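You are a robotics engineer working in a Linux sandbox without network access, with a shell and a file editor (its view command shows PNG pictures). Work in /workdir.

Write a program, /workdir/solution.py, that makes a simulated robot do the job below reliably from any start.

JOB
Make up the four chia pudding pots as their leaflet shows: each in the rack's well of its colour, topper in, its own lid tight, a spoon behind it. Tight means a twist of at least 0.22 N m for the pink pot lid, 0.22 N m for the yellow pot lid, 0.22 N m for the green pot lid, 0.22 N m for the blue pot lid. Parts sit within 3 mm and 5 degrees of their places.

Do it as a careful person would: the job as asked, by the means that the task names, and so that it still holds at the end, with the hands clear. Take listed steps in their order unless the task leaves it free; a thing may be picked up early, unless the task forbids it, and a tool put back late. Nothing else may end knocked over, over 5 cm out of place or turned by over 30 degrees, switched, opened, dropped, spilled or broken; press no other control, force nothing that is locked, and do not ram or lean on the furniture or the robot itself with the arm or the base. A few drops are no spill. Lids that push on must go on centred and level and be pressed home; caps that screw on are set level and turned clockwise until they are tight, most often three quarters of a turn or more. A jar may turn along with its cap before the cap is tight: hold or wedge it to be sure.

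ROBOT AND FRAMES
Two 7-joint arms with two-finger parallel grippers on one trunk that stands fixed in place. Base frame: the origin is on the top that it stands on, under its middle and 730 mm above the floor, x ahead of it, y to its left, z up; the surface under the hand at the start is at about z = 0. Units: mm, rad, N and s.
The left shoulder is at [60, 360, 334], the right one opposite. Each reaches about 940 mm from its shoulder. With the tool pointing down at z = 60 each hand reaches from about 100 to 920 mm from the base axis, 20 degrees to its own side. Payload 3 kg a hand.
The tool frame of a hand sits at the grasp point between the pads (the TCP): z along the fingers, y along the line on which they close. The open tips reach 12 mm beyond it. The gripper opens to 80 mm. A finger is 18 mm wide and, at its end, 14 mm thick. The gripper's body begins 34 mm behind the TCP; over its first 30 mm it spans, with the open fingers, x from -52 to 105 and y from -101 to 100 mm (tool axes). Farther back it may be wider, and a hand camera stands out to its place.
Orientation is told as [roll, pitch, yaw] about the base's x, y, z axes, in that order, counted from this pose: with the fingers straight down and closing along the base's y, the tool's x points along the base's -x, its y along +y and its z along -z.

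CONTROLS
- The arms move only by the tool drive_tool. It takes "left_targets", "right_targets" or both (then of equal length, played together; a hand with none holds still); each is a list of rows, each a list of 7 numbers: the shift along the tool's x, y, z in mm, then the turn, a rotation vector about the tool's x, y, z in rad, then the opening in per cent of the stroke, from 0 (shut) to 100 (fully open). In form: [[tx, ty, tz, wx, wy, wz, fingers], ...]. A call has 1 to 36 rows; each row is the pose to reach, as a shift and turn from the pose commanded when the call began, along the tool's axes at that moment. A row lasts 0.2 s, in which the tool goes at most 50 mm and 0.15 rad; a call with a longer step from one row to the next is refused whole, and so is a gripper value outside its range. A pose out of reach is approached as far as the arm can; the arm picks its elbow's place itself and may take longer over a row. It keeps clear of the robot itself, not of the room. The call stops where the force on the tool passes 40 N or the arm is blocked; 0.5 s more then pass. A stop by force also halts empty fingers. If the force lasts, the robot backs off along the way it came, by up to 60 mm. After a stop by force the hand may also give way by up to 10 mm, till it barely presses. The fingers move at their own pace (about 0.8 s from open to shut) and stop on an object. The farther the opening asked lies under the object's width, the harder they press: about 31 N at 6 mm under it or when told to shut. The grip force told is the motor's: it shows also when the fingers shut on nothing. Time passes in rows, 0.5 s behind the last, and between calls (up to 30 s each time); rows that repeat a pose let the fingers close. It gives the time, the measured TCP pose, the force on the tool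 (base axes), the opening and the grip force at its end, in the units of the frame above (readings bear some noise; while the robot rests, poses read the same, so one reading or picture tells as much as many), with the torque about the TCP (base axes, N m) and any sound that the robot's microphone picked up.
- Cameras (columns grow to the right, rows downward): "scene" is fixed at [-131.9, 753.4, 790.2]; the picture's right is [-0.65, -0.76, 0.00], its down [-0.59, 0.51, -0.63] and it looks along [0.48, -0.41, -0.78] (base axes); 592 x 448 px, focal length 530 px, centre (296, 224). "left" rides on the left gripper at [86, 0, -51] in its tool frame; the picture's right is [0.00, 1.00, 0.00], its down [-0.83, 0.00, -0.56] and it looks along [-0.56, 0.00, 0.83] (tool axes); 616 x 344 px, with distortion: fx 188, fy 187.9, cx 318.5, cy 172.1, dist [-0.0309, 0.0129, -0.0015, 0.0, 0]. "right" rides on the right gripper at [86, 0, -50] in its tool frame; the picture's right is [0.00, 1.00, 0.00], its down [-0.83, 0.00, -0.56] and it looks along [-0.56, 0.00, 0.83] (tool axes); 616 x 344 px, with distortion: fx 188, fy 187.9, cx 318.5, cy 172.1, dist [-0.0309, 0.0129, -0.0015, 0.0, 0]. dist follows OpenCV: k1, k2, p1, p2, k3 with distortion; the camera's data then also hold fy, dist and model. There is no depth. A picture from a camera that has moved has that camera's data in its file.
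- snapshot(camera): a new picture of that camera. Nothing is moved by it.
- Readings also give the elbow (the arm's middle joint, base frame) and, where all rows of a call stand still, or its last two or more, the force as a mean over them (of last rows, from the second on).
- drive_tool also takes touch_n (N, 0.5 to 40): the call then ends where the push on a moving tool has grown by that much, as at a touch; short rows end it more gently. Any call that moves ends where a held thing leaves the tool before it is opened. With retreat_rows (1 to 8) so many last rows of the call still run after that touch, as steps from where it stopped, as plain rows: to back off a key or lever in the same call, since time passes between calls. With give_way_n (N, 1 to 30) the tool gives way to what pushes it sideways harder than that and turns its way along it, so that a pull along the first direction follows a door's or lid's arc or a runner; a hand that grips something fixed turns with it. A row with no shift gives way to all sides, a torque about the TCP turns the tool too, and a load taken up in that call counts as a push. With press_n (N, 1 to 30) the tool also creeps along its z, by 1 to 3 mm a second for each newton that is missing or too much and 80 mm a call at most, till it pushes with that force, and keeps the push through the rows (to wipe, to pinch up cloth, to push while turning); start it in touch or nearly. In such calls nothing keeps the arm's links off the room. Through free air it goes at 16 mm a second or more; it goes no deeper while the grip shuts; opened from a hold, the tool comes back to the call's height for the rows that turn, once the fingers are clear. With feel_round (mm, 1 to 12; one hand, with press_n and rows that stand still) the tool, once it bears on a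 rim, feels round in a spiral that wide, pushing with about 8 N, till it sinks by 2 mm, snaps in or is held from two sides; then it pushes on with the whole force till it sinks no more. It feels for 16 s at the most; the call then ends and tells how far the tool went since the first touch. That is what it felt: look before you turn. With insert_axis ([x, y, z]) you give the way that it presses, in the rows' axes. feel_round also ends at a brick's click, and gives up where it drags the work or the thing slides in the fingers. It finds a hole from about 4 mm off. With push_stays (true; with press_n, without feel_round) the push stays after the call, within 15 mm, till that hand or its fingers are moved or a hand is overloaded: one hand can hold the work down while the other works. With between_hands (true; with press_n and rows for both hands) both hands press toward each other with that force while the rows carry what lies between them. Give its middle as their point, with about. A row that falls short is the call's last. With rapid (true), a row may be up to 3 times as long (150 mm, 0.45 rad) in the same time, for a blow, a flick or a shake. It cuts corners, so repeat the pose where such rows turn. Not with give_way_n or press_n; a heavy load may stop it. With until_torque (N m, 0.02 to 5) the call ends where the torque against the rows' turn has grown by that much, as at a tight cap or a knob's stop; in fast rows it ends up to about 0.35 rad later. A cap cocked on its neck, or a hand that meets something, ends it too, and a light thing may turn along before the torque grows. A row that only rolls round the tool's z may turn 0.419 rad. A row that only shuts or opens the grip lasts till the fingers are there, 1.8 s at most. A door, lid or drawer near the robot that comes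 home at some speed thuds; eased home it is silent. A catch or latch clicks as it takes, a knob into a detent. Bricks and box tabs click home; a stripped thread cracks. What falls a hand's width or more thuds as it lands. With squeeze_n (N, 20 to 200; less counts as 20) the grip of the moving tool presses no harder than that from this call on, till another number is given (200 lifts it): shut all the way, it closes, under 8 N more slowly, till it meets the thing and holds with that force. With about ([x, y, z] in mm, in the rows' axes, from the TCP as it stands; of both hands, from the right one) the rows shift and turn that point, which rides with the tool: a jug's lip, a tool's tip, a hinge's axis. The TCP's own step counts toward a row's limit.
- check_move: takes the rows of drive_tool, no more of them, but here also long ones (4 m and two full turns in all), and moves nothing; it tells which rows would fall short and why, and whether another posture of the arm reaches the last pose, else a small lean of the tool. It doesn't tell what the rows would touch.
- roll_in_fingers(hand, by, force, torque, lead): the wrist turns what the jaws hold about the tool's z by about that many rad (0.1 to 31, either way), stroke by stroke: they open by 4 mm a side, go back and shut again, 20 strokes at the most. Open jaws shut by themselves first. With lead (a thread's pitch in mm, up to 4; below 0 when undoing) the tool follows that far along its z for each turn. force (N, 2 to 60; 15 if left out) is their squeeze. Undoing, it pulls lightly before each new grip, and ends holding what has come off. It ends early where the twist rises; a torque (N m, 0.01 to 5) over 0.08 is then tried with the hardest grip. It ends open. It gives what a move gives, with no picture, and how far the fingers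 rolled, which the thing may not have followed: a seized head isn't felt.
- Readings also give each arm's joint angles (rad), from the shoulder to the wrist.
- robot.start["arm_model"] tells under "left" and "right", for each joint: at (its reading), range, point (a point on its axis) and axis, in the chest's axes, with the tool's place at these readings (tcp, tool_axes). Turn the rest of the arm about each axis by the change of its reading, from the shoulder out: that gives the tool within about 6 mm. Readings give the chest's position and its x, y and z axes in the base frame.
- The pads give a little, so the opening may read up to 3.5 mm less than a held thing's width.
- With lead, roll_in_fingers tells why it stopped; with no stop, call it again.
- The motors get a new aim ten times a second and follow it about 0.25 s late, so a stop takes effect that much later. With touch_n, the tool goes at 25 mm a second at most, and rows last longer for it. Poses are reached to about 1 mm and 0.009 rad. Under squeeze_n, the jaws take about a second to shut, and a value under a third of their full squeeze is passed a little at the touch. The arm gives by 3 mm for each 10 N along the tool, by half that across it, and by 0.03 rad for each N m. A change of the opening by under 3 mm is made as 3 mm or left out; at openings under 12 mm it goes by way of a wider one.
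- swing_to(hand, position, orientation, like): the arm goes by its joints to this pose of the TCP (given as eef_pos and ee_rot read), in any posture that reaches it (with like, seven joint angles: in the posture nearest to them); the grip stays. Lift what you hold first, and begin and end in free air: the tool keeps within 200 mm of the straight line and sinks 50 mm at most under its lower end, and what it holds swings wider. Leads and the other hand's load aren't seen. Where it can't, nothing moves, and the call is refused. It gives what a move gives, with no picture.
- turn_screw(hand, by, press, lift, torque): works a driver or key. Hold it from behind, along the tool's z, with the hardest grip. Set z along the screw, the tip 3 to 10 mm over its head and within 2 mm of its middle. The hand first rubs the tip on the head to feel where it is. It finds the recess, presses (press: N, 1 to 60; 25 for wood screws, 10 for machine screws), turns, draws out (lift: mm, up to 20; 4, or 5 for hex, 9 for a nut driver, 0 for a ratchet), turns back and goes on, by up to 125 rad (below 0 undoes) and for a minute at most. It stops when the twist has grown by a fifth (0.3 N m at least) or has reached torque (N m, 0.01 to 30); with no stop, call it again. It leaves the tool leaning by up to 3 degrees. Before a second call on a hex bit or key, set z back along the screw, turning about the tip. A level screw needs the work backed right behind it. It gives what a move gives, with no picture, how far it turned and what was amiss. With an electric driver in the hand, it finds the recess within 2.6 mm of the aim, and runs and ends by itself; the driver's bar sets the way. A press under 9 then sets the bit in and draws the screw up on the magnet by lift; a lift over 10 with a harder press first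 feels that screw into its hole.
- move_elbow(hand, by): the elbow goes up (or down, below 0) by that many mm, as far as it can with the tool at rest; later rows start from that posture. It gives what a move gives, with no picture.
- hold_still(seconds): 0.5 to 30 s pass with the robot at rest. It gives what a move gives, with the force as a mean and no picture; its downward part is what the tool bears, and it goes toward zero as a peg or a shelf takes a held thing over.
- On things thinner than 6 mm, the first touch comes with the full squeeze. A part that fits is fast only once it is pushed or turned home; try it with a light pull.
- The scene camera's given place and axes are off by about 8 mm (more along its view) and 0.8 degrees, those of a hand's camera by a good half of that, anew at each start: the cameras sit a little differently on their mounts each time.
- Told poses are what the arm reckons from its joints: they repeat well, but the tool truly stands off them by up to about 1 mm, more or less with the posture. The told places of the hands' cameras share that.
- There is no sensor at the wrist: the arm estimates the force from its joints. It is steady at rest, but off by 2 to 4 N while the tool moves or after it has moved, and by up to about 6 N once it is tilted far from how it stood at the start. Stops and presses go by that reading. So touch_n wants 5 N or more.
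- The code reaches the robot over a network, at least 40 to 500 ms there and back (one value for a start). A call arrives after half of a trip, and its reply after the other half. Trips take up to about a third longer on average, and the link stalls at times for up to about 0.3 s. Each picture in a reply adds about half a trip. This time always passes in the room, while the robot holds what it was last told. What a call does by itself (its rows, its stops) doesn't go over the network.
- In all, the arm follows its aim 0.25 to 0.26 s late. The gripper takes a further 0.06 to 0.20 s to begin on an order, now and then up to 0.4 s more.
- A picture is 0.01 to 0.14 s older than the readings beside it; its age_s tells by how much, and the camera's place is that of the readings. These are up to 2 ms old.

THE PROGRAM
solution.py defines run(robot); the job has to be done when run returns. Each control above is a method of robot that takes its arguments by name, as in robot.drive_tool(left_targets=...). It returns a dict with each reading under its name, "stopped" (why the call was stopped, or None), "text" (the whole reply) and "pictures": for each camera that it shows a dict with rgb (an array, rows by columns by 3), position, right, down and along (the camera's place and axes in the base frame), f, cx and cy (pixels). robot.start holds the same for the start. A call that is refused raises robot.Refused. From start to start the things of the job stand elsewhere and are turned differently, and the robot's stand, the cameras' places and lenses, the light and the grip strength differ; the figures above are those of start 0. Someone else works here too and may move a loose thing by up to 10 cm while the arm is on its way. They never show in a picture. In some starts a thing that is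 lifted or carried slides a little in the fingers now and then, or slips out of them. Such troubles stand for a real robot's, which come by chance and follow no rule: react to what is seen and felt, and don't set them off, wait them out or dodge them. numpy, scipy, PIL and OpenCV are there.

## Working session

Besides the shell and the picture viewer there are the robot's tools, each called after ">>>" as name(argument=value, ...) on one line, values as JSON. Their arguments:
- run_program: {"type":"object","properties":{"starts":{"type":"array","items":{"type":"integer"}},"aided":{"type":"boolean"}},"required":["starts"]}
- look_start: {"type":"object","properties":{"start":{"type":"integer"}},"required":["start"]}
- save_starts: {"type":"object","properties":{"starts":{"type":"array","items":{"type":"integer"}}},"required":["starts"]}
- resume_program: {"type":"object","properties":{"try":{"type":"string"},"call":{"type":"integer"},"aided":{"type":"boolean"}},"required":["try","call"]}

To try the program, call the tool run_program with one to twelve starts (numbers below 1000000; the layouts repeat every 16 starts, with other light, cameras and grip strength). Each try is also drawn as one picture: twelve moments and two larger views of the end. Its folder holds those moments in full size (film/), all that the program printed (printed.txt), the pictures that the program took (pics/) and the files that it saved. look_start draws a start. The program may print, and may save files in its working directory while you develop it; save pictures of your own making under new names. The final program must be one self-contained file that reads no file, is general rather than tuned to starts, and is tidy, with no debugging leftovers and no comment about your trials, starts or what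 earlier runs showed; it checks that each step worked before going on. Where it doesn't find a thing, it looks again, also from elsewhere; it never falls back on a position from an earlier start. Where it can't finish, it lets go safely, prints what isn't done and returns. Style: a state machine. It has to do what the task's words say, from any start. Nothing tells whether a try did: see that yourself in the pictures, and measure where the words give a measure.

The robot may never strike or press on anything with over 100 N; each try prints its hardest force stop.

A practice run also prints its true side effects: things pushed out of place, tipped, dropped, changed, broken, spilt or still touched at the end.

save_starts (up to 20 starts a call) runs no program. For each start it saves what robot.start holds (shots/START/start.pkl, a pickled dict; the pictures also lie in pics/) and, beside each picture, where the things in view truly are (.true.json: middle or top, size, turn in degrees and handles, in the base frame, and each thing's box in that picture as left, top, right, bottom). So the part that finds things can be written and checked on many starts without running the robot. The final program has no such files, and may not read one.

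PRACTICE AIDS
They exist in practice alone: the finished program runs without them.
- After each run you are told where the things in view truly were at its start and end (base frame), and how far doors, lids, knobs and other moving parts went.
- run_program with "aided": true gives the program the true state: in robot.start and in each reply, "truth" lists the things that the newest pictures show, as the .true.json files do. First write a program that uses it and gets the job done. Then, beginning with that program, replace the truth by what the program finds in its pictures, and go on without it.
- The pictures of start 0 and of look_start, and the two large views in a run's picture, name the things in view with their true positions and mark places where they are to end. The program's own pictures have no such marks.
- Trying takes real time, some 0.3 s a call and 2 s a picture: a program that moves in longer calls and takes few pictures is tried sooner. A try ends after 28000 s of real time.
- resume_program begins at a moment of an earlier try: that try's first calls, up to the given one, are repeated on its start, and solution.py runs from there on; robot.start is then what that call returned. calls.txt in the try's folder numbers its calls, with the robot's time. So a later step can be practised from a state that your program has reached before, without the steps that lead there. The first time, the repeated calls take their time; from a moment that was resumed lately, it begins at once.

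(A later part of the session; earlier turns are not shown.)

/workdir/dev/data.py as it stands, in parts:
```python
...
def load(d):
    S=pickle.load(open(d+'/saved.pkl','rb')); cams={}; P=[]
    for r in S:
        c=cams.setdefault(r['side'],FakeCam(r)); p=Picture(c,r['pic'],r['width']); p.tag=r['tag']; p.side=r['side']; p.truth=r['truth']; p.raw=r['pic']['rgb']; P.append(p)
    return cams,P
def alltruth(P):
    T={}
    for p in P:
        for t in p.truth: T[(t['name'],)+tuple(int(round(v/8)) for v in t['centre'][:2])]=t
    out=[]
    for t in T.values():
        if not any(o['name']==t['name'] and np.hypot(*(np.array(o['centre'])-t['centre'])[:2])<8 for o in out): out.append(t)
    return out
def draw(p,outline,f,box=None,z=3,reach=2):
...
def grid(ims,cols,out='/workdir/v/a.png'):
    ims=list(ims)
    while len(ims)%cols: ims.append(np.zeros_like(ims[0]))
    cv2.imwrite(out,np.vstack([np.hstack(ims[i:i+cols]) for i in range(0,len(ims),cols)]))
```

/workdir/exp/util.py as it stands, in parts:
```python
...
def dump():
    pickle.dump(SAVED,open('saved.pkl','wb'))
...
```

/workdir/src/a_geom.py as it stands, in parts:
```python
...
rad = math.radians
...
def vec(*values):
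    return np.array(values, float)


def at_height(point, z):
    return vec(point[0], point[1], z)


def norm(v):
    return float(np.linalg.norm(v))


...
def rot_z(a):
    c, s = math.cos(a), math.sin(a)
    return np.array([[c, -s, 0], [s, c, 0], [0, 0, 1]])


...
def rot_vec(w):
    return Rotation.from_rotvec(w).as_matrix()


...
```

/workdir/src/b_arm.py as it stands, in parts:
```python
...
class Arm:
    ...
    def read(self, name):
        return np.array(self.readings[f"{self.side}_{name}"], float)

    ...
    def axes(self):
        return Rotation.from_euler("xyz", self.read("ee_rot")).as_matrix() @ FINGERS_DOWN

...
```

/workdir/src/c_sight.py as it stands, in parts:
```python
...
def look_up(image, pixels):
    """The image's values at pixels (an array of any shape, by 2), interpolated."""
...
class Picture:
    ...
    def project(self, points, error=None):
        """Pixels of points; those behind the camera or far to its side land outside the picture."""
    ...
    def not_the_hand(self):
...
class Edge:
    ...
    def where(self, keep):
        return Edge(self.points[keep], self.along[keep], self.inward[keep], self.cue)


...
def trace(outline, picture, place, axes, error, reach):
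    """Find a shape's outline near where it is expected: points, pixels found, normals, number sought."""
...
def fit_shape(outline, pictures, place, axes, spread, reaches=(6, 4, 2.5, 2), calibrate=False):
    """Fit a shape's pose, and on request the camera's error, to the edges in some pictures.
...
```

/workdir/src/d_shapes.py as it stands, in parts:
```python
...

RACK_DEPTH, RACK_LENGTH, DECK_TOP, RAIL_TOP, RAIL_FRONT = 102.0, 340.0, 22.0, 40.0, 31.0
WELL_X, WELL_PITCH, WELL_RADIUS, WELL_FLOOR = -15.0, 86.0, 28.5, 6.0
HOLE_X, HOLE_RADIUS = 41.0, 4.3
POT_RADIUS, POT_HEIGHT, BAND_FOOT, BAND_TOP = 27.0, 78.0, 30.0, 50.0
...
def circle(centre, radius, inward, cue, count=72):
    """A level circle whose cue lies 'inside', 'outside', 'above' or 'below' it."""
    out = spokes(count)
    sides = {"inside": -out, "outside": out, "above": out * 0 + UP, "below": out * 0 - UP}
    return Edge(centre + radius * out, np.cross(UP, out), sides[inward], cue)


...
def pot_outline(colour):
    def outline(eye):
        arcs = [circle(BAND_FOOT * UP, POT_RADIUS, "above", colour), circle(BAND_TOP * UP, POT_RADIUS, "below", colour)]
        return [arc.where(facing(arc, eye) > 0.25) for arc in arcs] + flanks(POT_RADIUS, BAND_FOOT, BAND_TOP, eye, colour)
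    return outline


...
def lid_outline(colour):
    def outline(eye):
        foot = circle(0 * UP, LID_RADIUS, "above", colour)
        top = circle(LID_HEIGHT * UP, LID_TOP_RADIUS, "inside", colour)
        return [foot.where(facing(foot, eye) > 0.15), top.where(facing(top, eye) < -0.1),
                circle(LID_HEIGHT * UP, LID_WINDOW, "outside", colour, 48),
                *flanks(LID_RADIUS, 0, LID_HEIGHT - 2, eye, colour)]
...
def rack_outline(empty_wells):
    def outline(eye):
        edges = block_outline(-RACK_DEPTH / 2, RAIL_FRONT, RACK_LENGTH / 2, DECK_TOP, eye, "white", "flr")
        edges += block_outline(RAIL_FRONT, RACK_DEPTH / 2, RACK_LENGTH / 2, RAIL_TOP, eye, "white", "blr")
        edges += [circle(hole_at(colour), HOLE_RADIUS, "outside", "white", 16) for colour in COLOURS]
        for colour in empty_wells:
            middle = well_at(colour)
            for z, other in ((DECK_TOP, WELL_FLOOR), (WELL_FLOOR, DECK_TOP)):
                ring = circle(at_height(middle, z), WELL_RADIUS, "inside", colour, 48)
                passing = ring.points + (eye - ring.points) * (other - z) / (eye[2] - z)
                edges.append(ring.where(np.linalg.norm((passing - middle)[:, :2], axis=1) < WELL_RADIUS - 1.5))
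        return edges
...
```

View /workdir/v/a.png

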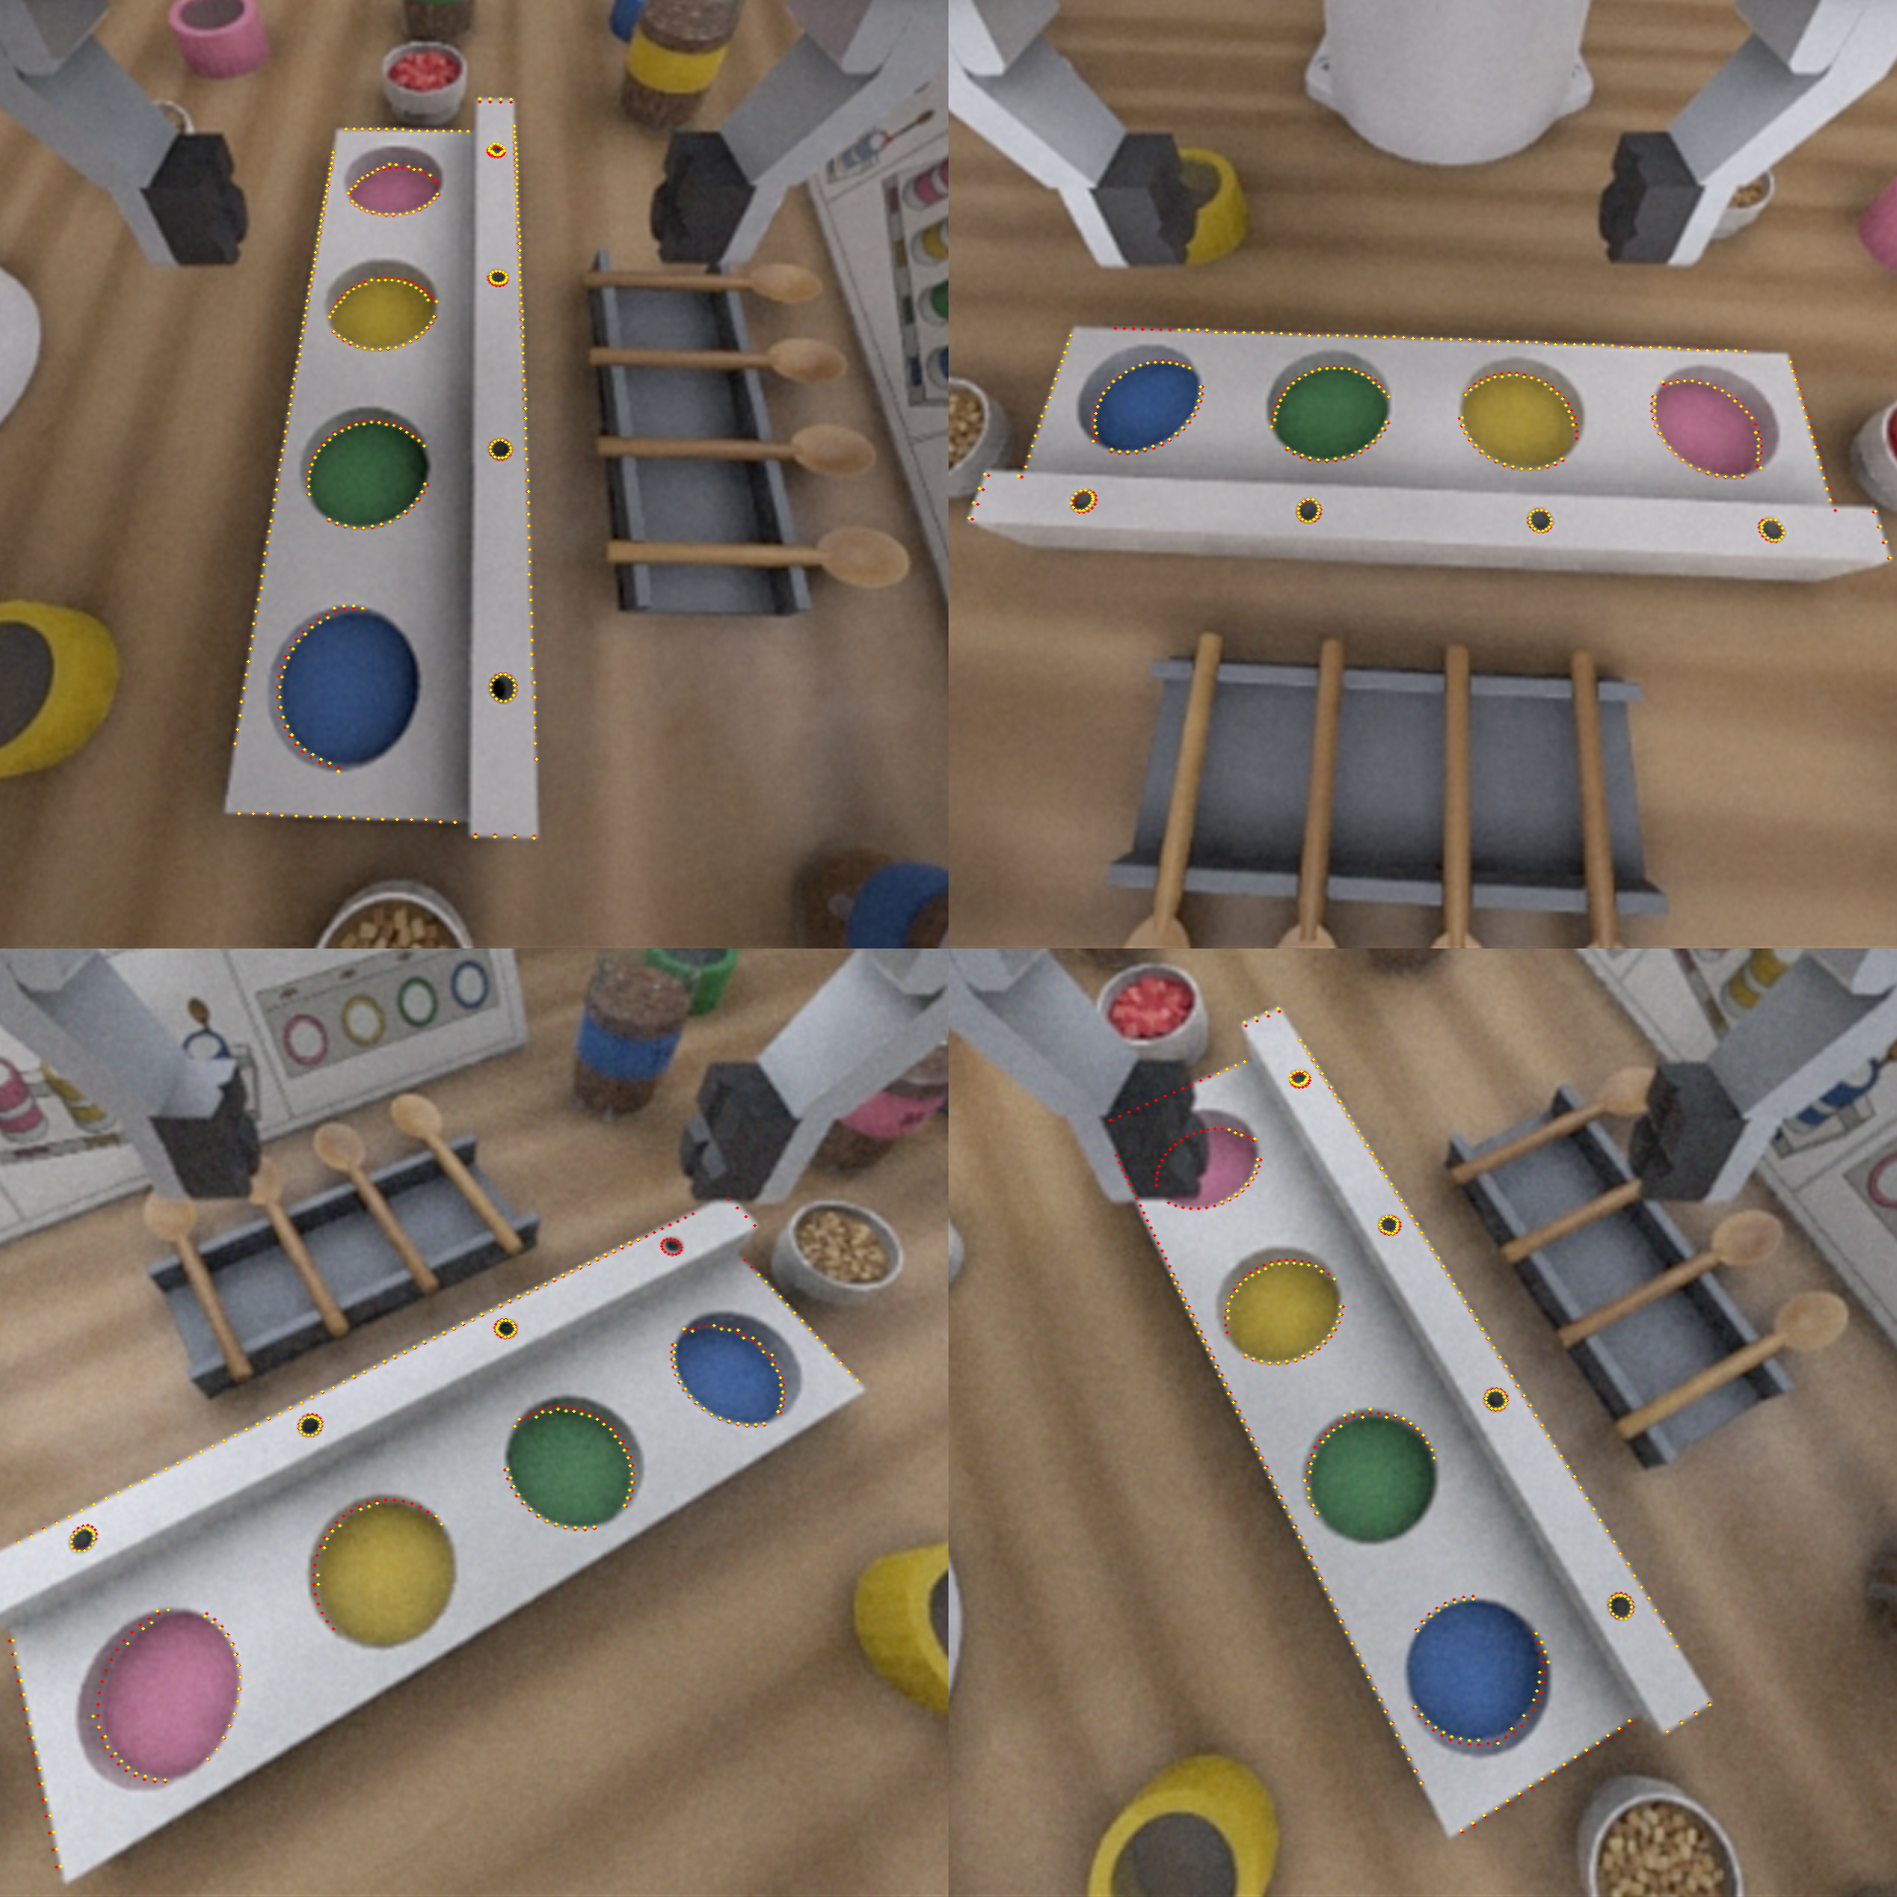

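```bash
cd /workdir; cat > dev/t_dims.py <<'EOF'
exec(open('/workdir/dev/data.py').read())
from scipy.spatial import cKDTree
G=globals()
def blocks(outline,p,f,dims,reach=2.5):
    pts,found,nrm,n=trace(outline,p,f.place,f.axes,p.camera.error,reach)
    if len(pts)==0: return None
    def res(pts=pts,d=np.zeros(6),e=np.zeros(6)):
        return ((p.project(f.place+d[:3]+pts@(rot_vec(d[3:])@f.axes).T,p.camera.error+e)-found)*nrm).sum(1)
    r=res(); eye=f.axes.T@(p.eye-f.place)
    Jd=[]
    for k in dims:
        if k=='bias': Jd.append(np.ones(len(r))); continue
        G[k]+=0.002; E=np.vstack([e.points for e in outline(eye)]); G[k]-=0.002
        dd,i=cKDTree(E).query(pts); Jd.append(np.where(dd<0.02,(res(E[i])-r)/0.002,0))
    Jo=[(res(d=np.eye(6)[k]*1e-4)-r)/1e-4 for k in range(6)]
    Jc=[(res(e=np.eye(6)[k]*1e-4)-r)/1e-4 for k in range(6)]
    return r,np.array(Jd).T,np.array(Jo).T,np.array(Jc).T
D=[]
for d in sorted(glob.glob('runs/016_*')):
    cams,P=load(d); T=alltruth(P); rk=[t for t in T if 'rack' in t['name']][0]
    print(d,rk)
    for side in cams: D.append((d,cams[side],[p for p in P if p.side==side],T,rk))
dims=['RACK_DEPTH','RACK_LENGTH','DECK_TOP','RAIL_TOP','RAIL_FRONT','WELL_X','WELL_PITCH','WELL_RADIUS','WELL_FLOOR','HOLE_X','HOLE_RADIUS','bias']
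for it in range(3):
    H=np.zeros((len(dims),)*2); g=np.zeros(len(dims)); R=[]; CE=[]; PE=[]
    for d,cam,ps,T,rk in D:
        f=fit_shape(rack_outline(COLOURS),ps,at_height(rk['centre'],0),rot_z(rad(rk['yaw']+90)),vec(8,8,0,0,0,.03),(10,8,6,4,3,2,2) if it==0 else (3,2,2),True)
        cam.error=f.camera_error; CE.append(np.r_[cam.error[:3],np.degrees(cam.error[3:])]); PE.append(f.place-at_height(rk['centre'],0))
        B=[blocks(rack_outline(COLOURS),p,f,dims) for p in ps]; B=[b for b in B if b]
        r=np.concatenate([b[0] for b in B]); Jd=np.vstack([b[1] for b in B]); Jl=np.hstack([np.vstack([b[2][:,[0,1,5]] for b in B]),np.vstack([b[3] for b in B])])
        # per-picture pose slop
        n=len(B); S=np.zeros((len(r),3*n)); k=0
        for i,b in enumerate(B): S[k:k+len(b[0]),3*i:3*i+3]=b[2][:,:3]; k+=len(b[0])
        Jl=np.hstack([Jl,S]); pr=np.r_[np.zeros(9),np.ones(3*n)*2.0]
        w=1/(1+(r/.4)**2); A=(Jl.T*w)@Jl+np.diag(pr+1e-9); Bm=(Jl.T*w)@Jd
        H+=(Jd.T*w)@Jd-Bm.T@np.linalg.solve(A,Bm); g+=(Jd.T*w)@r-Bm.T@np.linalg.solve(A,(Jl.T*w)@r); R.append(r)
    pri=np.array([1e6 if k in('RACK_LENGTH','RAIL_TOP') else 1 for k in dims])
    st=-np.linalg.solve(H+np.diag(pri),g)
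    print('med|r|',np.median(np.abs(np.concatenate(R))).round(3),'cam mean',np.mean(CE,0).round(2),'sd',np.std(CE,0).round(2),'place',np.mean(PE,0).round(2),np.std(PE,0).round(2))
    for k,s in zip(dims,st):
        if k!='bias': G[k]+=s
    print({k:round(G.get(k,s),2) if k!='bias' else round(s,2) for k,s in zip(dims,st)})
EOF
python3 dev/t_dims.py
```

```text
runs/016_start1001 {'name': 'white pot rack', 'centre': [323.0, 350.0, 20.0], 'size': [340.0, 102.0, 40.0], 'yaw': -90.0, 'tilt': 0, 'foot_top_z': [0.0, 40.0]}
runs/016_start1018 {'name': 'white pot rack', 'centre': [323.0, 350.0, 20.0], 'size': [340.0, 102.0, 40.0], 'yaw': -90.0, 'tilt': 0, 'foot_top_z': [0.0, 40.0]}
runs/016_start1035 {'name': 'white pot rack', 'centre': [323.0, 50.0, 20.0], 'size': [340.0, 102.0, 40.0], 'yaw': -90.0, 'tilt': 0, 'foot_top_z': [0.0, 40.0]}
runs/016_start1052 {'name': 'white pot rack', 'centre': [336.0, 51.0, 20.0], 'size': [340.0, 102.0, 40.0], 'yaw': -90.0, 'tilt': 0, 'foot_top_z': [0.0, 40.0]}
runs/016_start1069 {'name': 'white pot rack', 'centre': [334.0, 347.0, 20.0], 'size': [340.0, 102.0, 40.0], 'yaw': -90.0, 'tilt': 0, 'foot_top_z': [0.0, 40.0]}
runs/016_start1086 {'name': 'white pot rack', 'centre': [323.0, 350.0, 20.0], 'size': [340.0, 102.0, 40.0], 'yaw': -90.0, 'tilt': 0, 'foot_top_z': [0.0, 40.0]}
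runs/016_start1103 {'name': 'white pot rack', 'centre': [300.0, 50.0, 20.0], 'size': [340.0, 102.0, 40.0], 'yaw': -89.0, 'tilt': 0, 'foot_top_z': [0.0, 40.0]}
runs/016_start1111 {'name': 'white pot rack', 'centre': [273.0, 100.0, 20.0], 'size': [340.0, 102.0, 40.0], 'yaw': -90.0, 'tilt': 0, 'foot_top_z': [0.0, 40.0]}
med|r| 0.345 cam mean [ 0.4  -1.26 -1.22 -0.37  0.03  0.07] sd [2.07 2.81 5.55 0.23 0.27 0.28] place [0.17 0.22 0.  ] [0.91 0.95 0.  ]
{'RACK_DEPTH': np.float64(102.09), 'RACK_LENGTH': np.float64(340.0), 'DECK_TOP': np.float64(20.5), 'RAIL_TOP': np.float64(40.0), 'RAIL_FRONT': np.float64(31.0), 'WELL_X': np.float64(-15.02), 'WELL_PITCH': np.float64(86.09), 'WELL_RADIUS': np.float64(27.58), 'WELL_FLOOR': np.float64(5.47), 'HOLE_X': np.float64(41.0), 'HOLE_RADIUS': np.float64(4.1), 'bias': np.float64(0.15)}
med|r| 0.196 cam mean [ 0.35 -1.05 -0.41 -0.28  0.05  0.07] sd [2.21 2.79 5.47 0.22 0.26 0.28] place [-0.17  0.21  0.  ] [0.89 0.94 0.  ]
{'RACK_DEPTH': np.float64(102.19), 'RACK_LENGTH': np.float64(340.0), 'DECK_TOP': np.float64(20.07), 'RAIL_TOP': np.float64(40.0), 'RAIL_FRONT': np.float64(31.0), 'WELL_X': np.float64(-15.04), 'WELL_PITCH': np.float64(86.05), 'WELL_RADIUS': np.float64(27.3), 'WELL_FLOOR': np.float64(5.27), 'HOLE_X': np.float64(41.02), 'HOLE_RADIUS': np.float64(4.08), 'bias': np.float64(0.13)}
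med|r| 0.186 cam mean [ 0.32 -1.05 -0.15 -0.26  0.05  0.07] sd [2.2  2.78 5.46 0.23 0.26 0.28] place [-0.21  0.22  0.  ] [0.88 0.95 0.  ]
{'RACK_DEPTH': np.float64(102.21), 'RACK_LENGTH': np.float64(340.0), 'DECK_TOP': np.float64(19.96), 'RAIL_TOP': np.float64(40.0), 'RAIL_FRONT': np.float64(31.0), 'WELL_X': np.float64(-15.05), 'WELL_PITCH': np.float64(86.04), 'WELL_RADIUS': np.float64(27.23), 'WELL_FLOOR': np.float64(5.17), 'HOLE_X': np.float64(41.02), 'HOLE_RADIUS': np.float64(4.08), 'bias': np.float64(0.14)}
```

```bash
cd /workdir; python3 - <<'EOF'
import re
s=open('src/d_shapes.py').read()
s=s.replace("102.0, 340.0, 22.0, 40.0, 31.0","102.0, 340.0, 20.0, 40.0, 31.0")
s=s.replace("WELL_X, WELL_PITCH, WELL_RADIUS, WELL_FLOOR = -15.0, 86.0, 28.5, 6.0","WELL_X, WELL_PITCH, WELL_RADIUS, WELL_FLOOR, SPOT_RADIUS = -15.0, 86.0, 27.8, 6.0, 27.0")
s=s.replace("41.0, 4.3","41.0, 4.1")
s=s.replace("""            for z, other in ((DECK_TOP, WELL_FLOOR), (WELL_FLOOR, DECK_TOP)):
                ring = circle(at_height(middle, z), WELL_RADIUS, "inside", colour, 48)""","""            for radius, z, other in ((WELL_RADIUS, DECK_TOP, WELL_FLOOR), (SPOT_RADIUS, WELL_FLOOR, DECK_TOP)):
                ring = circle(at_height(middle, z), radius, "inside", colour, 48)""")
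open('src/d_shapes.py','w').write(s)
s=open('dev/t_dims.py').read()
s=s.replace("'HOLE_RADIUS','bias']","'HOLE_RADIUS','SPOT_RADIUS','bias']").replace("    print(d,rk)\n","").replace("round(G.get(k,s),2) if k!='bias' else round(s,2)","float(round(G.get(k,s),2))")
s+='''
pickle.dump({(d,c.__class__.__name__,ps[0].side):c.error for d,c,ps,T,rk in D},open('/workdir/dev/camerr.pkl','wb'))
print(sorted({t['name'] for d,c,ps,T,rk in D for t in T}))
for t in D[0][3]: print(t)
'''
open('dev/t_dims.py','w').write(s)
EOF
python3 dev/t_dims.py
```

```text
med|r| 0.204 cam mean [ 0.38 -1.37  0.07 -0.31  0.04  0.06] sd [2.18 2.74 5.47 0.22 0.26 0.28] place [-0.26  0.21  0.  ] [0.88 0.96 0.  ]
{'RACK_DEPTH': 102.18, 'RACK_LENGTH': 340.0, 'DECK_TOP': 19.9, 'RAIL_TOP': 40.0, 'RAIL_FRONT': 31.0, 'WELL_X': -15.01, 'WELL_PITCH': 86.01, 'WELL_RADIUS': 27.28, 'WELL_FLOOR': 5.34, 'HOLE_X': 41.02, 'HOLE_RADIUS': 4.08, 'SPOT_RADIUS': 27.2, 'bias': 0.13}
med|r| 0.181 cam mean [ 0.32 -1.11 -0.   -0.27  0.05  0.07] sd [2.2  2.79 5.45 0.23 0.26 0.28] place [-0.24  0.21  0.  ] [0.88 0.95 0.  ]
{'RACK_DEPTH': 102.21, 'RACK_LENGTH': 340.0, 'DECK_TOP': 19.89, 'RAIL_TOP': 40.0, 'RAIL_FRONT': 31.0, 'WELL_X': -15.03, 'WELL_PITCH': 86.02, 'WELL_RADIUS': 27.19, 'WELL_FLOOR': 5.12, 'HOLE_X': 41.03, 'HOLE_RADIUS': 4.08, 'SPOT_RADIUS': 27.24, 'bias': 0.14}
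med|r| 0.189 cam mean [ 0.32 -1.06 -0.   -0.26  0.05  0.07] sd [2.2  2.79 5.45 0.23 0.26 0.28] place [-0.24  0.21  0.  ] [0.88 0.95 0.  ]
{'RACK_DEPTH': 102.21, 'RACK_LENGTH': 340.0, 'DECK_TOP': 19.89, 'RAIL_TOP': 40.0, 'RAIL_FRONT': 31.0, 'WELL_X': -15.04, 'WELL_PITCH': 86.02, 'WELL_RADIUS': 27.17, 'WELL_FLOOR': 5.05, 'HOLE_X': 41.03, 'HOLE_RADIUS': 4.08, 'SPOT_RADIUS': 27.23, 'bias': 0.14}
['bamboo spoon', 'blue pot lid', 'blue pudding pot', 'granola topper', 'green pot lid', 'green pudding pot', 'grey spoon comb', 'pink pot lid', 'pink pudding pot', 'strawberry topper', 'white pot rack', 'yellow pot lid', 'yellow pudding pot']
{'name': 'white pot rack', 'centre': [323.0, 350.0, 20.0], 'size': [340.0, 102.0, 40.0], 'yaw': -90.0, 'tilt': 0, 'foot_top_z': [0.0, 40.0]}
{'name': 'pink pudding pot', 'centre': [393.0, 56.0, 39.0], 'size': [54.0, 54.0, 78.0], 'yaw': -93.0, 'tilt': 0, 'foot_top_z': [0.0, 78.0]}
{'name': 'strawberry topper', 'centre': [95.0, 103.0, 13.0], 'size': [52.0, 52.0, 26.0], 'yaw': -115.0, 'tilt': 0, 'foot_top_z': [0.0, 26.0]}
{'name': 'bamboo spoon', 'centre': [467.0, 411.0, 20.0], 'size': [23.0, 7.0, 119.0], 'yaw': 90.0, 'tilt': 90, 'foot_top_z': [16.0, 23.0]}
{'name': 'yellow pudding pot', 'centre': [473.0, 572.0, 39.0], 'size': [54.0, 54.0, 78.0], 'yaw': -122.0, 'tilt': 0, 'foot_top_z': [0.0, 78.0]}
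{'name': 'granola topper', 'centre': [161.0, 510.0, 13.0], 'size': [52.0, 52.0, 26.0], 'yaw': -113.0, 'tilt': 0, 'foot_top_z': [0.0, 26.0]}
{'name': 'bamboo spoon', 'centre': [467.0, 365.0, 20.0], 'size': [23.0, 7.0, 119.0], 'yaw': 90.0, 'tilt': 90, 'foot_top_z': [16.0, 23.0]}
{'name': 'green pudding pot', 'centre': [327.0, 662.0, 39.0], 'size': [54.0, 54.0, 78.0], 'yaw': -92.0, 'tilt': 0, 'foot_top_z': [0.0, 78.0]}
{'name': 'strawberry topper', 'centre': [321.0, 572.0, 13.0], 'size': [52.0, 52.0, 26.0], 'yaw': -73.0, 'tilt': 0, 'foot_top_z': [0.0, 26.0]}
{'name': 'bamboo spoon', 'centre': [467.0, 319.0, 20.0], 'size': [23.0, 7.0, 119.0], 'yaw': 90.0, 'tilt': 90, 'foot_top_z': [16.0, 23.0]}
{'name': 'blue pudding pot', 'centre': [492.0, 148.0, 39.0], 'size': [54.0, 54.0, 78.0], 'yaw': -75.0, 'tilt': 0, 'foot_top_z': [0.0, 78.0]}
{'name': 'granola topper', 'centre': [332.0, 136.0, 13.0], 'size': [52.0, 52.0, 26.0], 'yaw': -86.0, 'tilt': 0, 'foot_top_z': [0.0, 26.0]}
{'name': 'bamboo spoon', 'centre': [467.0, 273.0, 20.0], 'size': [23.0, 7.0, 119.0], 'yaw': 90.0, 'tilt': 90, 'foot_top_z': [16.0, 23.0]}
{'name': 'pink pot lid', 'centre': [176.0, 628.0, 14.0], 'size': [59.0, 59.0, 28.0], 'yaw': 97.0, 'tilt': 0, 'foot_top_z': [0.0, 28.0]}
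{'name': 'yellow pot lid', 'centre': [184.0, 216.0, 14.0], 'size': [59.0, 59.0, 28.0], 'yaw': -72.0, 'tilt': 0, 'foot_top_z': [0.0, 28.0]}
{'name': 'green pot lid', 'centre': [555.0, 43.0, 14.0], 'size': [59.0, 59.0, 28.0], 'yaw': -69.0, 'tilt': 0, 'foot_top_z': [0.0, 28.0]}
```

```bash
cd /workdir; python3 - <<'EOF'
s=open('src/d_shapes.py').read()
s=s.replace("WELL_X, WELL_PITCH, WELL_RADIUS, WELL_FLOOR, SPOT_RADIUS = -15.0, 86.0, 27.8, 6.0, 27.0","WELL_X, WELL_PITCH, WELL_RADIUS, WELL_FLOOR = -15.0, 86.0, 27.2, 5.2")
s=s.replace("""            for radius, z, other in ((WELL_RADIUS, DECK_TOP, WELL_FLOOR), (SPOT_RADIUS, WELL_FLOOR, DECK_TOP)):
                ring = circle(at_height(middle, z), radius, "inside", colour, 48)""","""            for z, other in ((DECK_TOP, WELL_FLOOR), (WELL_FLOOR, DECK_TOP)):
                ring = circle(at_height(middle, z), WELL_RADIUS, "inside", colour, 48)""")
open('src/d_shapes.py','w').write(s)
EOF
cat > dev/t_obj.py <<'EOF'
exec(open('/workdir/dev/data.py').read())
from scipy.spatial import cKDTree
G=globals()
src=open('/workdir/dev/t_dims.py').read(); exec(src[src.index('def blocks'):src.index('D=[]')])
CE=pickle.load(open('/workdir/dev/camerr.pkl','rb'))
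kind=sys.argv[1]; dims=sys.argv[2].split(',')
def outl(t):
    n=t['name']
    return pot_outline(n.split()[0]) if 'pudding' in n else lid_outline(n.split()[0]) if 'lid' in n else topper_outline
D=[]
for d in sorted(glob.glob('runs/016_*')):
    cams,P=load(d); T=alltruth(P)
    for side in cams:
        cams[side].error=CE[(d,'FakeCam',side)]
        ps=[p for p in P if p.side==side]
        for p in ps: p.clear=p.not_the_hand()
        for t in T:
            if kind in t['name']:
                c=at_height(t['centre'],0)
                q=[p for p in ps if norm(p.eye-c)<330 and look_up(p.clear,p.project(c+[[0,0,0],[0,0,t['size'][2]],[20,0,20],[-20,0,20],[0,20,20],[0,-20,20]])).min()>.9]
                if q: D.append((t,q))
print(len(D))
for it in range(3):
    H=np.zeros((len(dims),)*2); g=np.zeros(len(dims)); R=[]; PE=[]; ims=[]; S=[]
    for t,ps in D:
      for p in ps:
        c=at_height(t['centre'],0); o=outl(t)
        f=fit_shape(o,[p],c,np.eye(3),vec(3,3,0,0,0,0),(4,3,2,2)); PE.append(f.place-c); S.append(f.support)
        if it==2: ims.append((norm(p.eye-c),draw(p,o,f,None,240)))
        b=blocks(o,p,f,dims)
        if not b: continue
        r,Jd,Jl=b[0],b[1],b[2][:,:3]; R.append(r)
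        w=1/(1+(r/.4)**2); A=(Jl.T*w)@Jl+np.diag([.3,.3,.5]); Bm=(Jl.T*w)@Jd
        H+=(Jd.T*w)@Jd-Bm.T@np.linalg.solve(A,Bm); g+=(Jd.T*w)@r-Bm.T@np.linalg.solve(A,(Jl.T*w)@r+np.array([.3,.3,0])*(f.place-c))
    st=-np.linalg.solve(H+np.eye(len(dims)),g)
    print('med|r|',np.median(np.abs(np.concatenate(R))).round(3),'place',np.mean(PE,0).round(2),np.std(PE,0).round(2),'sup',np.percentile(S,[0,10,50]).round(2))
    for k,s in zip(dims,st):
        if k!='bias': G[k]+=s
    print({k:float(round(G.get(k,s),2)) for k,s in zip(dims,st)})
ims.sort(key=lambda x:x[0]); grid([i[1] for i in ims[:15]],5)
EOF
python3 dev/t_obj.py pudding POT_RADIUS,BAND_FOOT,BAND_TOP; cp v/a.png v/b.png; python3 dev/t_obj.py topper TOPPER_RADIUS,TOPPER_WALL,TOPPER_HEIGHT; cp v/a.png v/c.png;  python3 dev/t_obj.py lid LID_RADIUS,LID_HEIGHT,LID_TOP_RADIUS,LID_WINDOW; python3 -c "
import cv2,numpy as np
cv2.imwrite('v/a.png',np.vstack([cv2.imread('v/%s.png'%k)[:480] for k in 'bca']))"
```

```text
14
med|r| 0.515 place [ 0.09 -0.15  0.  ] [0.87 0.77 0.  ] sup [0.46 0.47 0.54]
{'POT_RADIUS': 27.05, 'BAND_FOOT': 29.44, 'BAND_TOP': 50.99}
med|r| 0.21 place [ 0.04 -0.13  0.  ] [0.93 0.87 0.  ] sup [0.53 0.63 0.75]
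{'POT_RADIUS': 27.07, 'BAND_FOOT': 29.33, 'BAND_TOP': 51.31}
med|r| 0.143 place [ 0.01 -0.09  0.  ] [0.94 0.88 0.  ] sup [0.53 0.64 0.74]
{'POT_RADIUS': 27.08, 'BAND_FOOT': 29.33, 'BAND_TOP': 51.4}
25
med|r| 0.535 place [-0.26  0.2   0.  ] [0.81 1.01 0.  ] sup [0.44 0.48 0.65]
{'TOPPER_RADIUS': 26.22, 'TOPPER_WALL': 2.29, 'TOPPER_HEIGHT': 25.62}
med|r| 0.262 place [-0.18  0.07  0.  ] [0.87 0.98 0.  ] sup [0.66 0.72 0.96]
{'TOPPER_RADIUS': 26.39, 'TOPPER_WALL': 2.48, 'TOPPER_HEIGHT': 25.51}
med|r| 0.242 place [-0.17  0.04  0.  ] [0.87 0.97 0.  ] sup [0.7  0.75 0.96]
{'TOPPER_RADIUS': 26.46, 'TOPPER_WALL': 2.57, 'TOPPER_HEIGHT': 25.48}
8
med|r| 0.311 place [-0.19  1.22  0.  ] [0.99 0.84 0.  ] sup [0.68 0.72 0.84]
{'LID_RADIUS': 29.42, 'LID_HEIGHT': 27.62, 'LID_TOP_RADIUS': 28.69, 'LID_WINDOW': 21.7}
med|r| 0.142 place [-0.37  1.06  0.  ] [1.01 0.84 0.  ] sup [0.8  0.82 0.86]
{'LID_RADIUS': 29.45, 'LID_HEIGHT': 27.51, 'LID_TOP_RADIUS': 28.64, 'LID_WINDOW': 21.65}
med|r| 0.141 place [-0.42  1.02  0.  ] [1.03 0.84 0.  ] sup [0.81 0.81 0.86]
{'LID_RADIUS': 29.46, 'LID_HEIGHT': 27.46, 'LID_TOP_RADIUS': 28.64, 'LID_WINDOW': 21.63}
```

View /workdir/v/a.png

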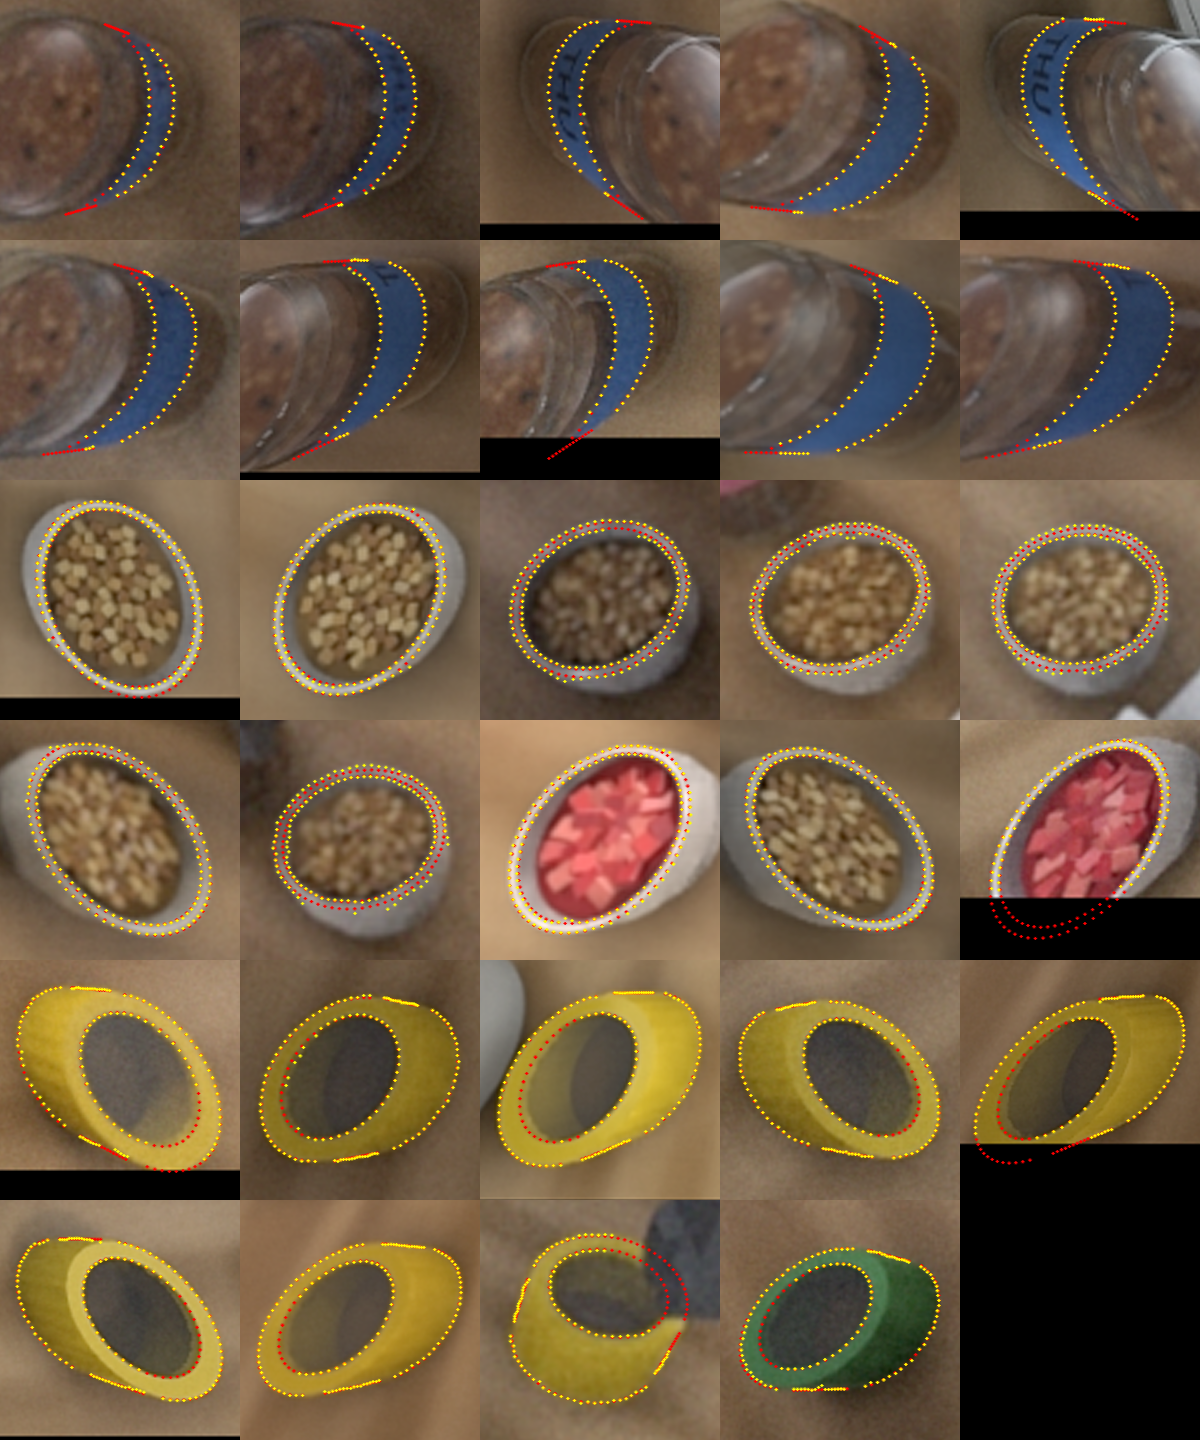

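```bash
cd /workdir; grep -n "check_move" -r exp dev | head; grep -h -m3 -i "short\|posture" runs/0{02,03,04,10,11}*/printed.txt | cut -c1-400 | head -8; cat > dev/t_leaf.py <<'EOF'
exec(open('/workdir/dev/data.py').read())
CE=pickle.load(open('/workdir/dev/camerr.pkl','rb'))
d='runs/016_start1001'
cams,P=load(d); T=alltruth(P)
for s in cams: cams[s].error=CE[(d,'FakeCam',s)]
print([t for t in T if 'comb' in t['name']])
cv2.imwrite('v/a.png',np.vstack([np.hstack([p.raw[::-1,::-1,::-1] for p in P if p.side==s][:2]) for s in cams]))
for p in P: print(p.tag,p.eye.round())
EOF
python3 dev/t_leaf.py
```

```text
{'stopped': None, 'text': 'left hand would fall short: row 2 (row 2: the arm is stretched; short by 491.0 mm and 0.0 rad; no clear posture reaches the last pose from here)', 'left hand would fall short': 'row 2 (row 2: the arm is stretched; short by 491.0 mm and 0.0 rad; no clear posture reaches the last pose from here)', 'truth': [{'name': 'white pot rack', 'centre': [323.0, 250.0, 20.0], 'size':
CK -80 0 130 0 left hand would fall short: row 2, 3 (row 2: joint 4 at its end (1 is at the shoulder); short by 130.0 mm and 0.0 rad; no clear posture reaches the last pose from here)
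CK -80 0 130 10 left hand would fall short: row 2, 3 (row 2: joint 4 at its end (1 is at the shoulder); short by 83.0 mm and 0.0 rad; no clear posture reaches the last pose from here)
CK -80 0 130 20 left hand would fall short: row 2, 3 (row 2: joint 4 at its end (1 is at the shoulder); short by 32.0 mm and 0.0 rad; no clear posture reaches the last pose from here; it does with the tool turned by [0.524, 0.087, 0.0] rad about the base axes)
[]
survey [ 346. -129.  437.]
survey [347. 131. 436.]
calib [263. 318. 240.]
calib [348. 220. 240.]
calib [424. 343. 240.]
survey [343. 523. 433.]
survey [341. 266. 434.]
calib [408. 267. 236.]
calib [274. 383. 236.]
calib [307. 282. 249.]grep: runs/002*/printed.txt: No such file or directory
```

View /workdir/v/a.png

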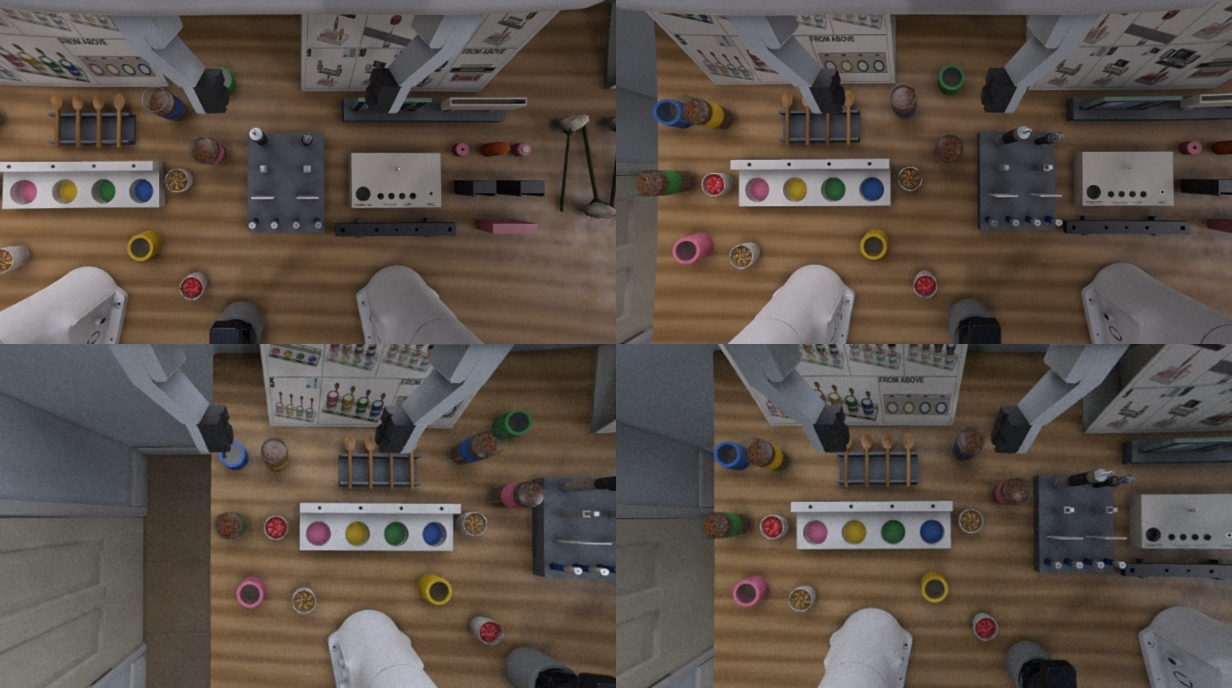

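```bash
cd /workdir; grep -h "^CK" runs/0*/printed.txt | grep -v "fall short" | head -3 | cut -c1-300; python3 - <<'EOF'
import json,glob
for s in range(16):
    T=[]
    for f in glob.glob(f'shots/{s}/pics/*.true.json'):
        d=json.load(open(f)); d=d if isinstance(d,list) else d.get('things',d)
        T+=d
    r=[t for t in T if 'rack' in t['name']][:1]; c=[t for t in T if 'comb' in t['name']][:1]
    print(s,[(t['centre'],t['yaw']) for t in r+c],sorted({tuple(t['centre']) for t in T if 'spoon' in t['name'] and 'comb' not in t['name']})[:1], len({(t['name'],tuple(t['centre'])) for t in T}))
EOF
```

```text
CK -80 0 150 42 every row is in reach
CK -80 0 170 28 every row is in reach
CK -80 0 170 35 every row is in reach
0 [([323.0, 250.0, 20.0], -90.0), ([455.0, 250.0, 10.0], -90.0)] [(471.0, 181.0, 20.0)] 16
1 [([334.0, 148.0, 20.0], -90.0)] [(463.0, 45.0, 20.0)] 16
2 [([272.0, 51.0, 20.0], -89.0), ([405.0, 50.0, 10.0], -90.0)] [(421.0, -19.0, 20.0)] 16
3 [([323.0, 150.0, 20.0], -90.0)] [(456.0, 38.0, 20.0)] 16
4 [([323.0, 350.0, 20.0], -90.0)] [(460.0, 412.0, 20.0)] 16
5 [([323.0, 50.0, 20.0], -90.0)] [(450.0, -13.0, 20.0)] 16
6 [([314.0, 152.0, 20.0], -91.0)] [(467.0, 66.0, 20.0)] 16
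7 [([273.0, 100.0, 20.0], -90.0)] [(414.0, 53.0, 20.0)] 16
8 [([323.0, 250.0, 20.0], -90.0)] [(462.0, 175.0, 20.0)] 16
9 [([323.0, 350.0, 20.0], -90.0)] [(467.0, 273.0, 20.0)] 16
10 [([323.0, 350.0, 20.0], -90.0)] [(460.0, 288.0, 20.0)] 16
11 [([323.0, 50.0, 20.0], -90.0)] [(452.0, 131.0, 20.0)] 16
12 [([336.0, 51.0, 20.0], -90.0)] [(471.0, -19.0, 20.0)] 16
13 [([334.0, 347.0, 20.0], -90.0)] [(471.0, 281.0, 20.0)] 16
14 [([323.0, 350.0, 20.0], -90.0)] [(456.0, 421.0, 20.0)] 16
15 [([300.0, 50.0, 20.0], -89.0)] [(432.0, 17.0, 20.0)] 16
```

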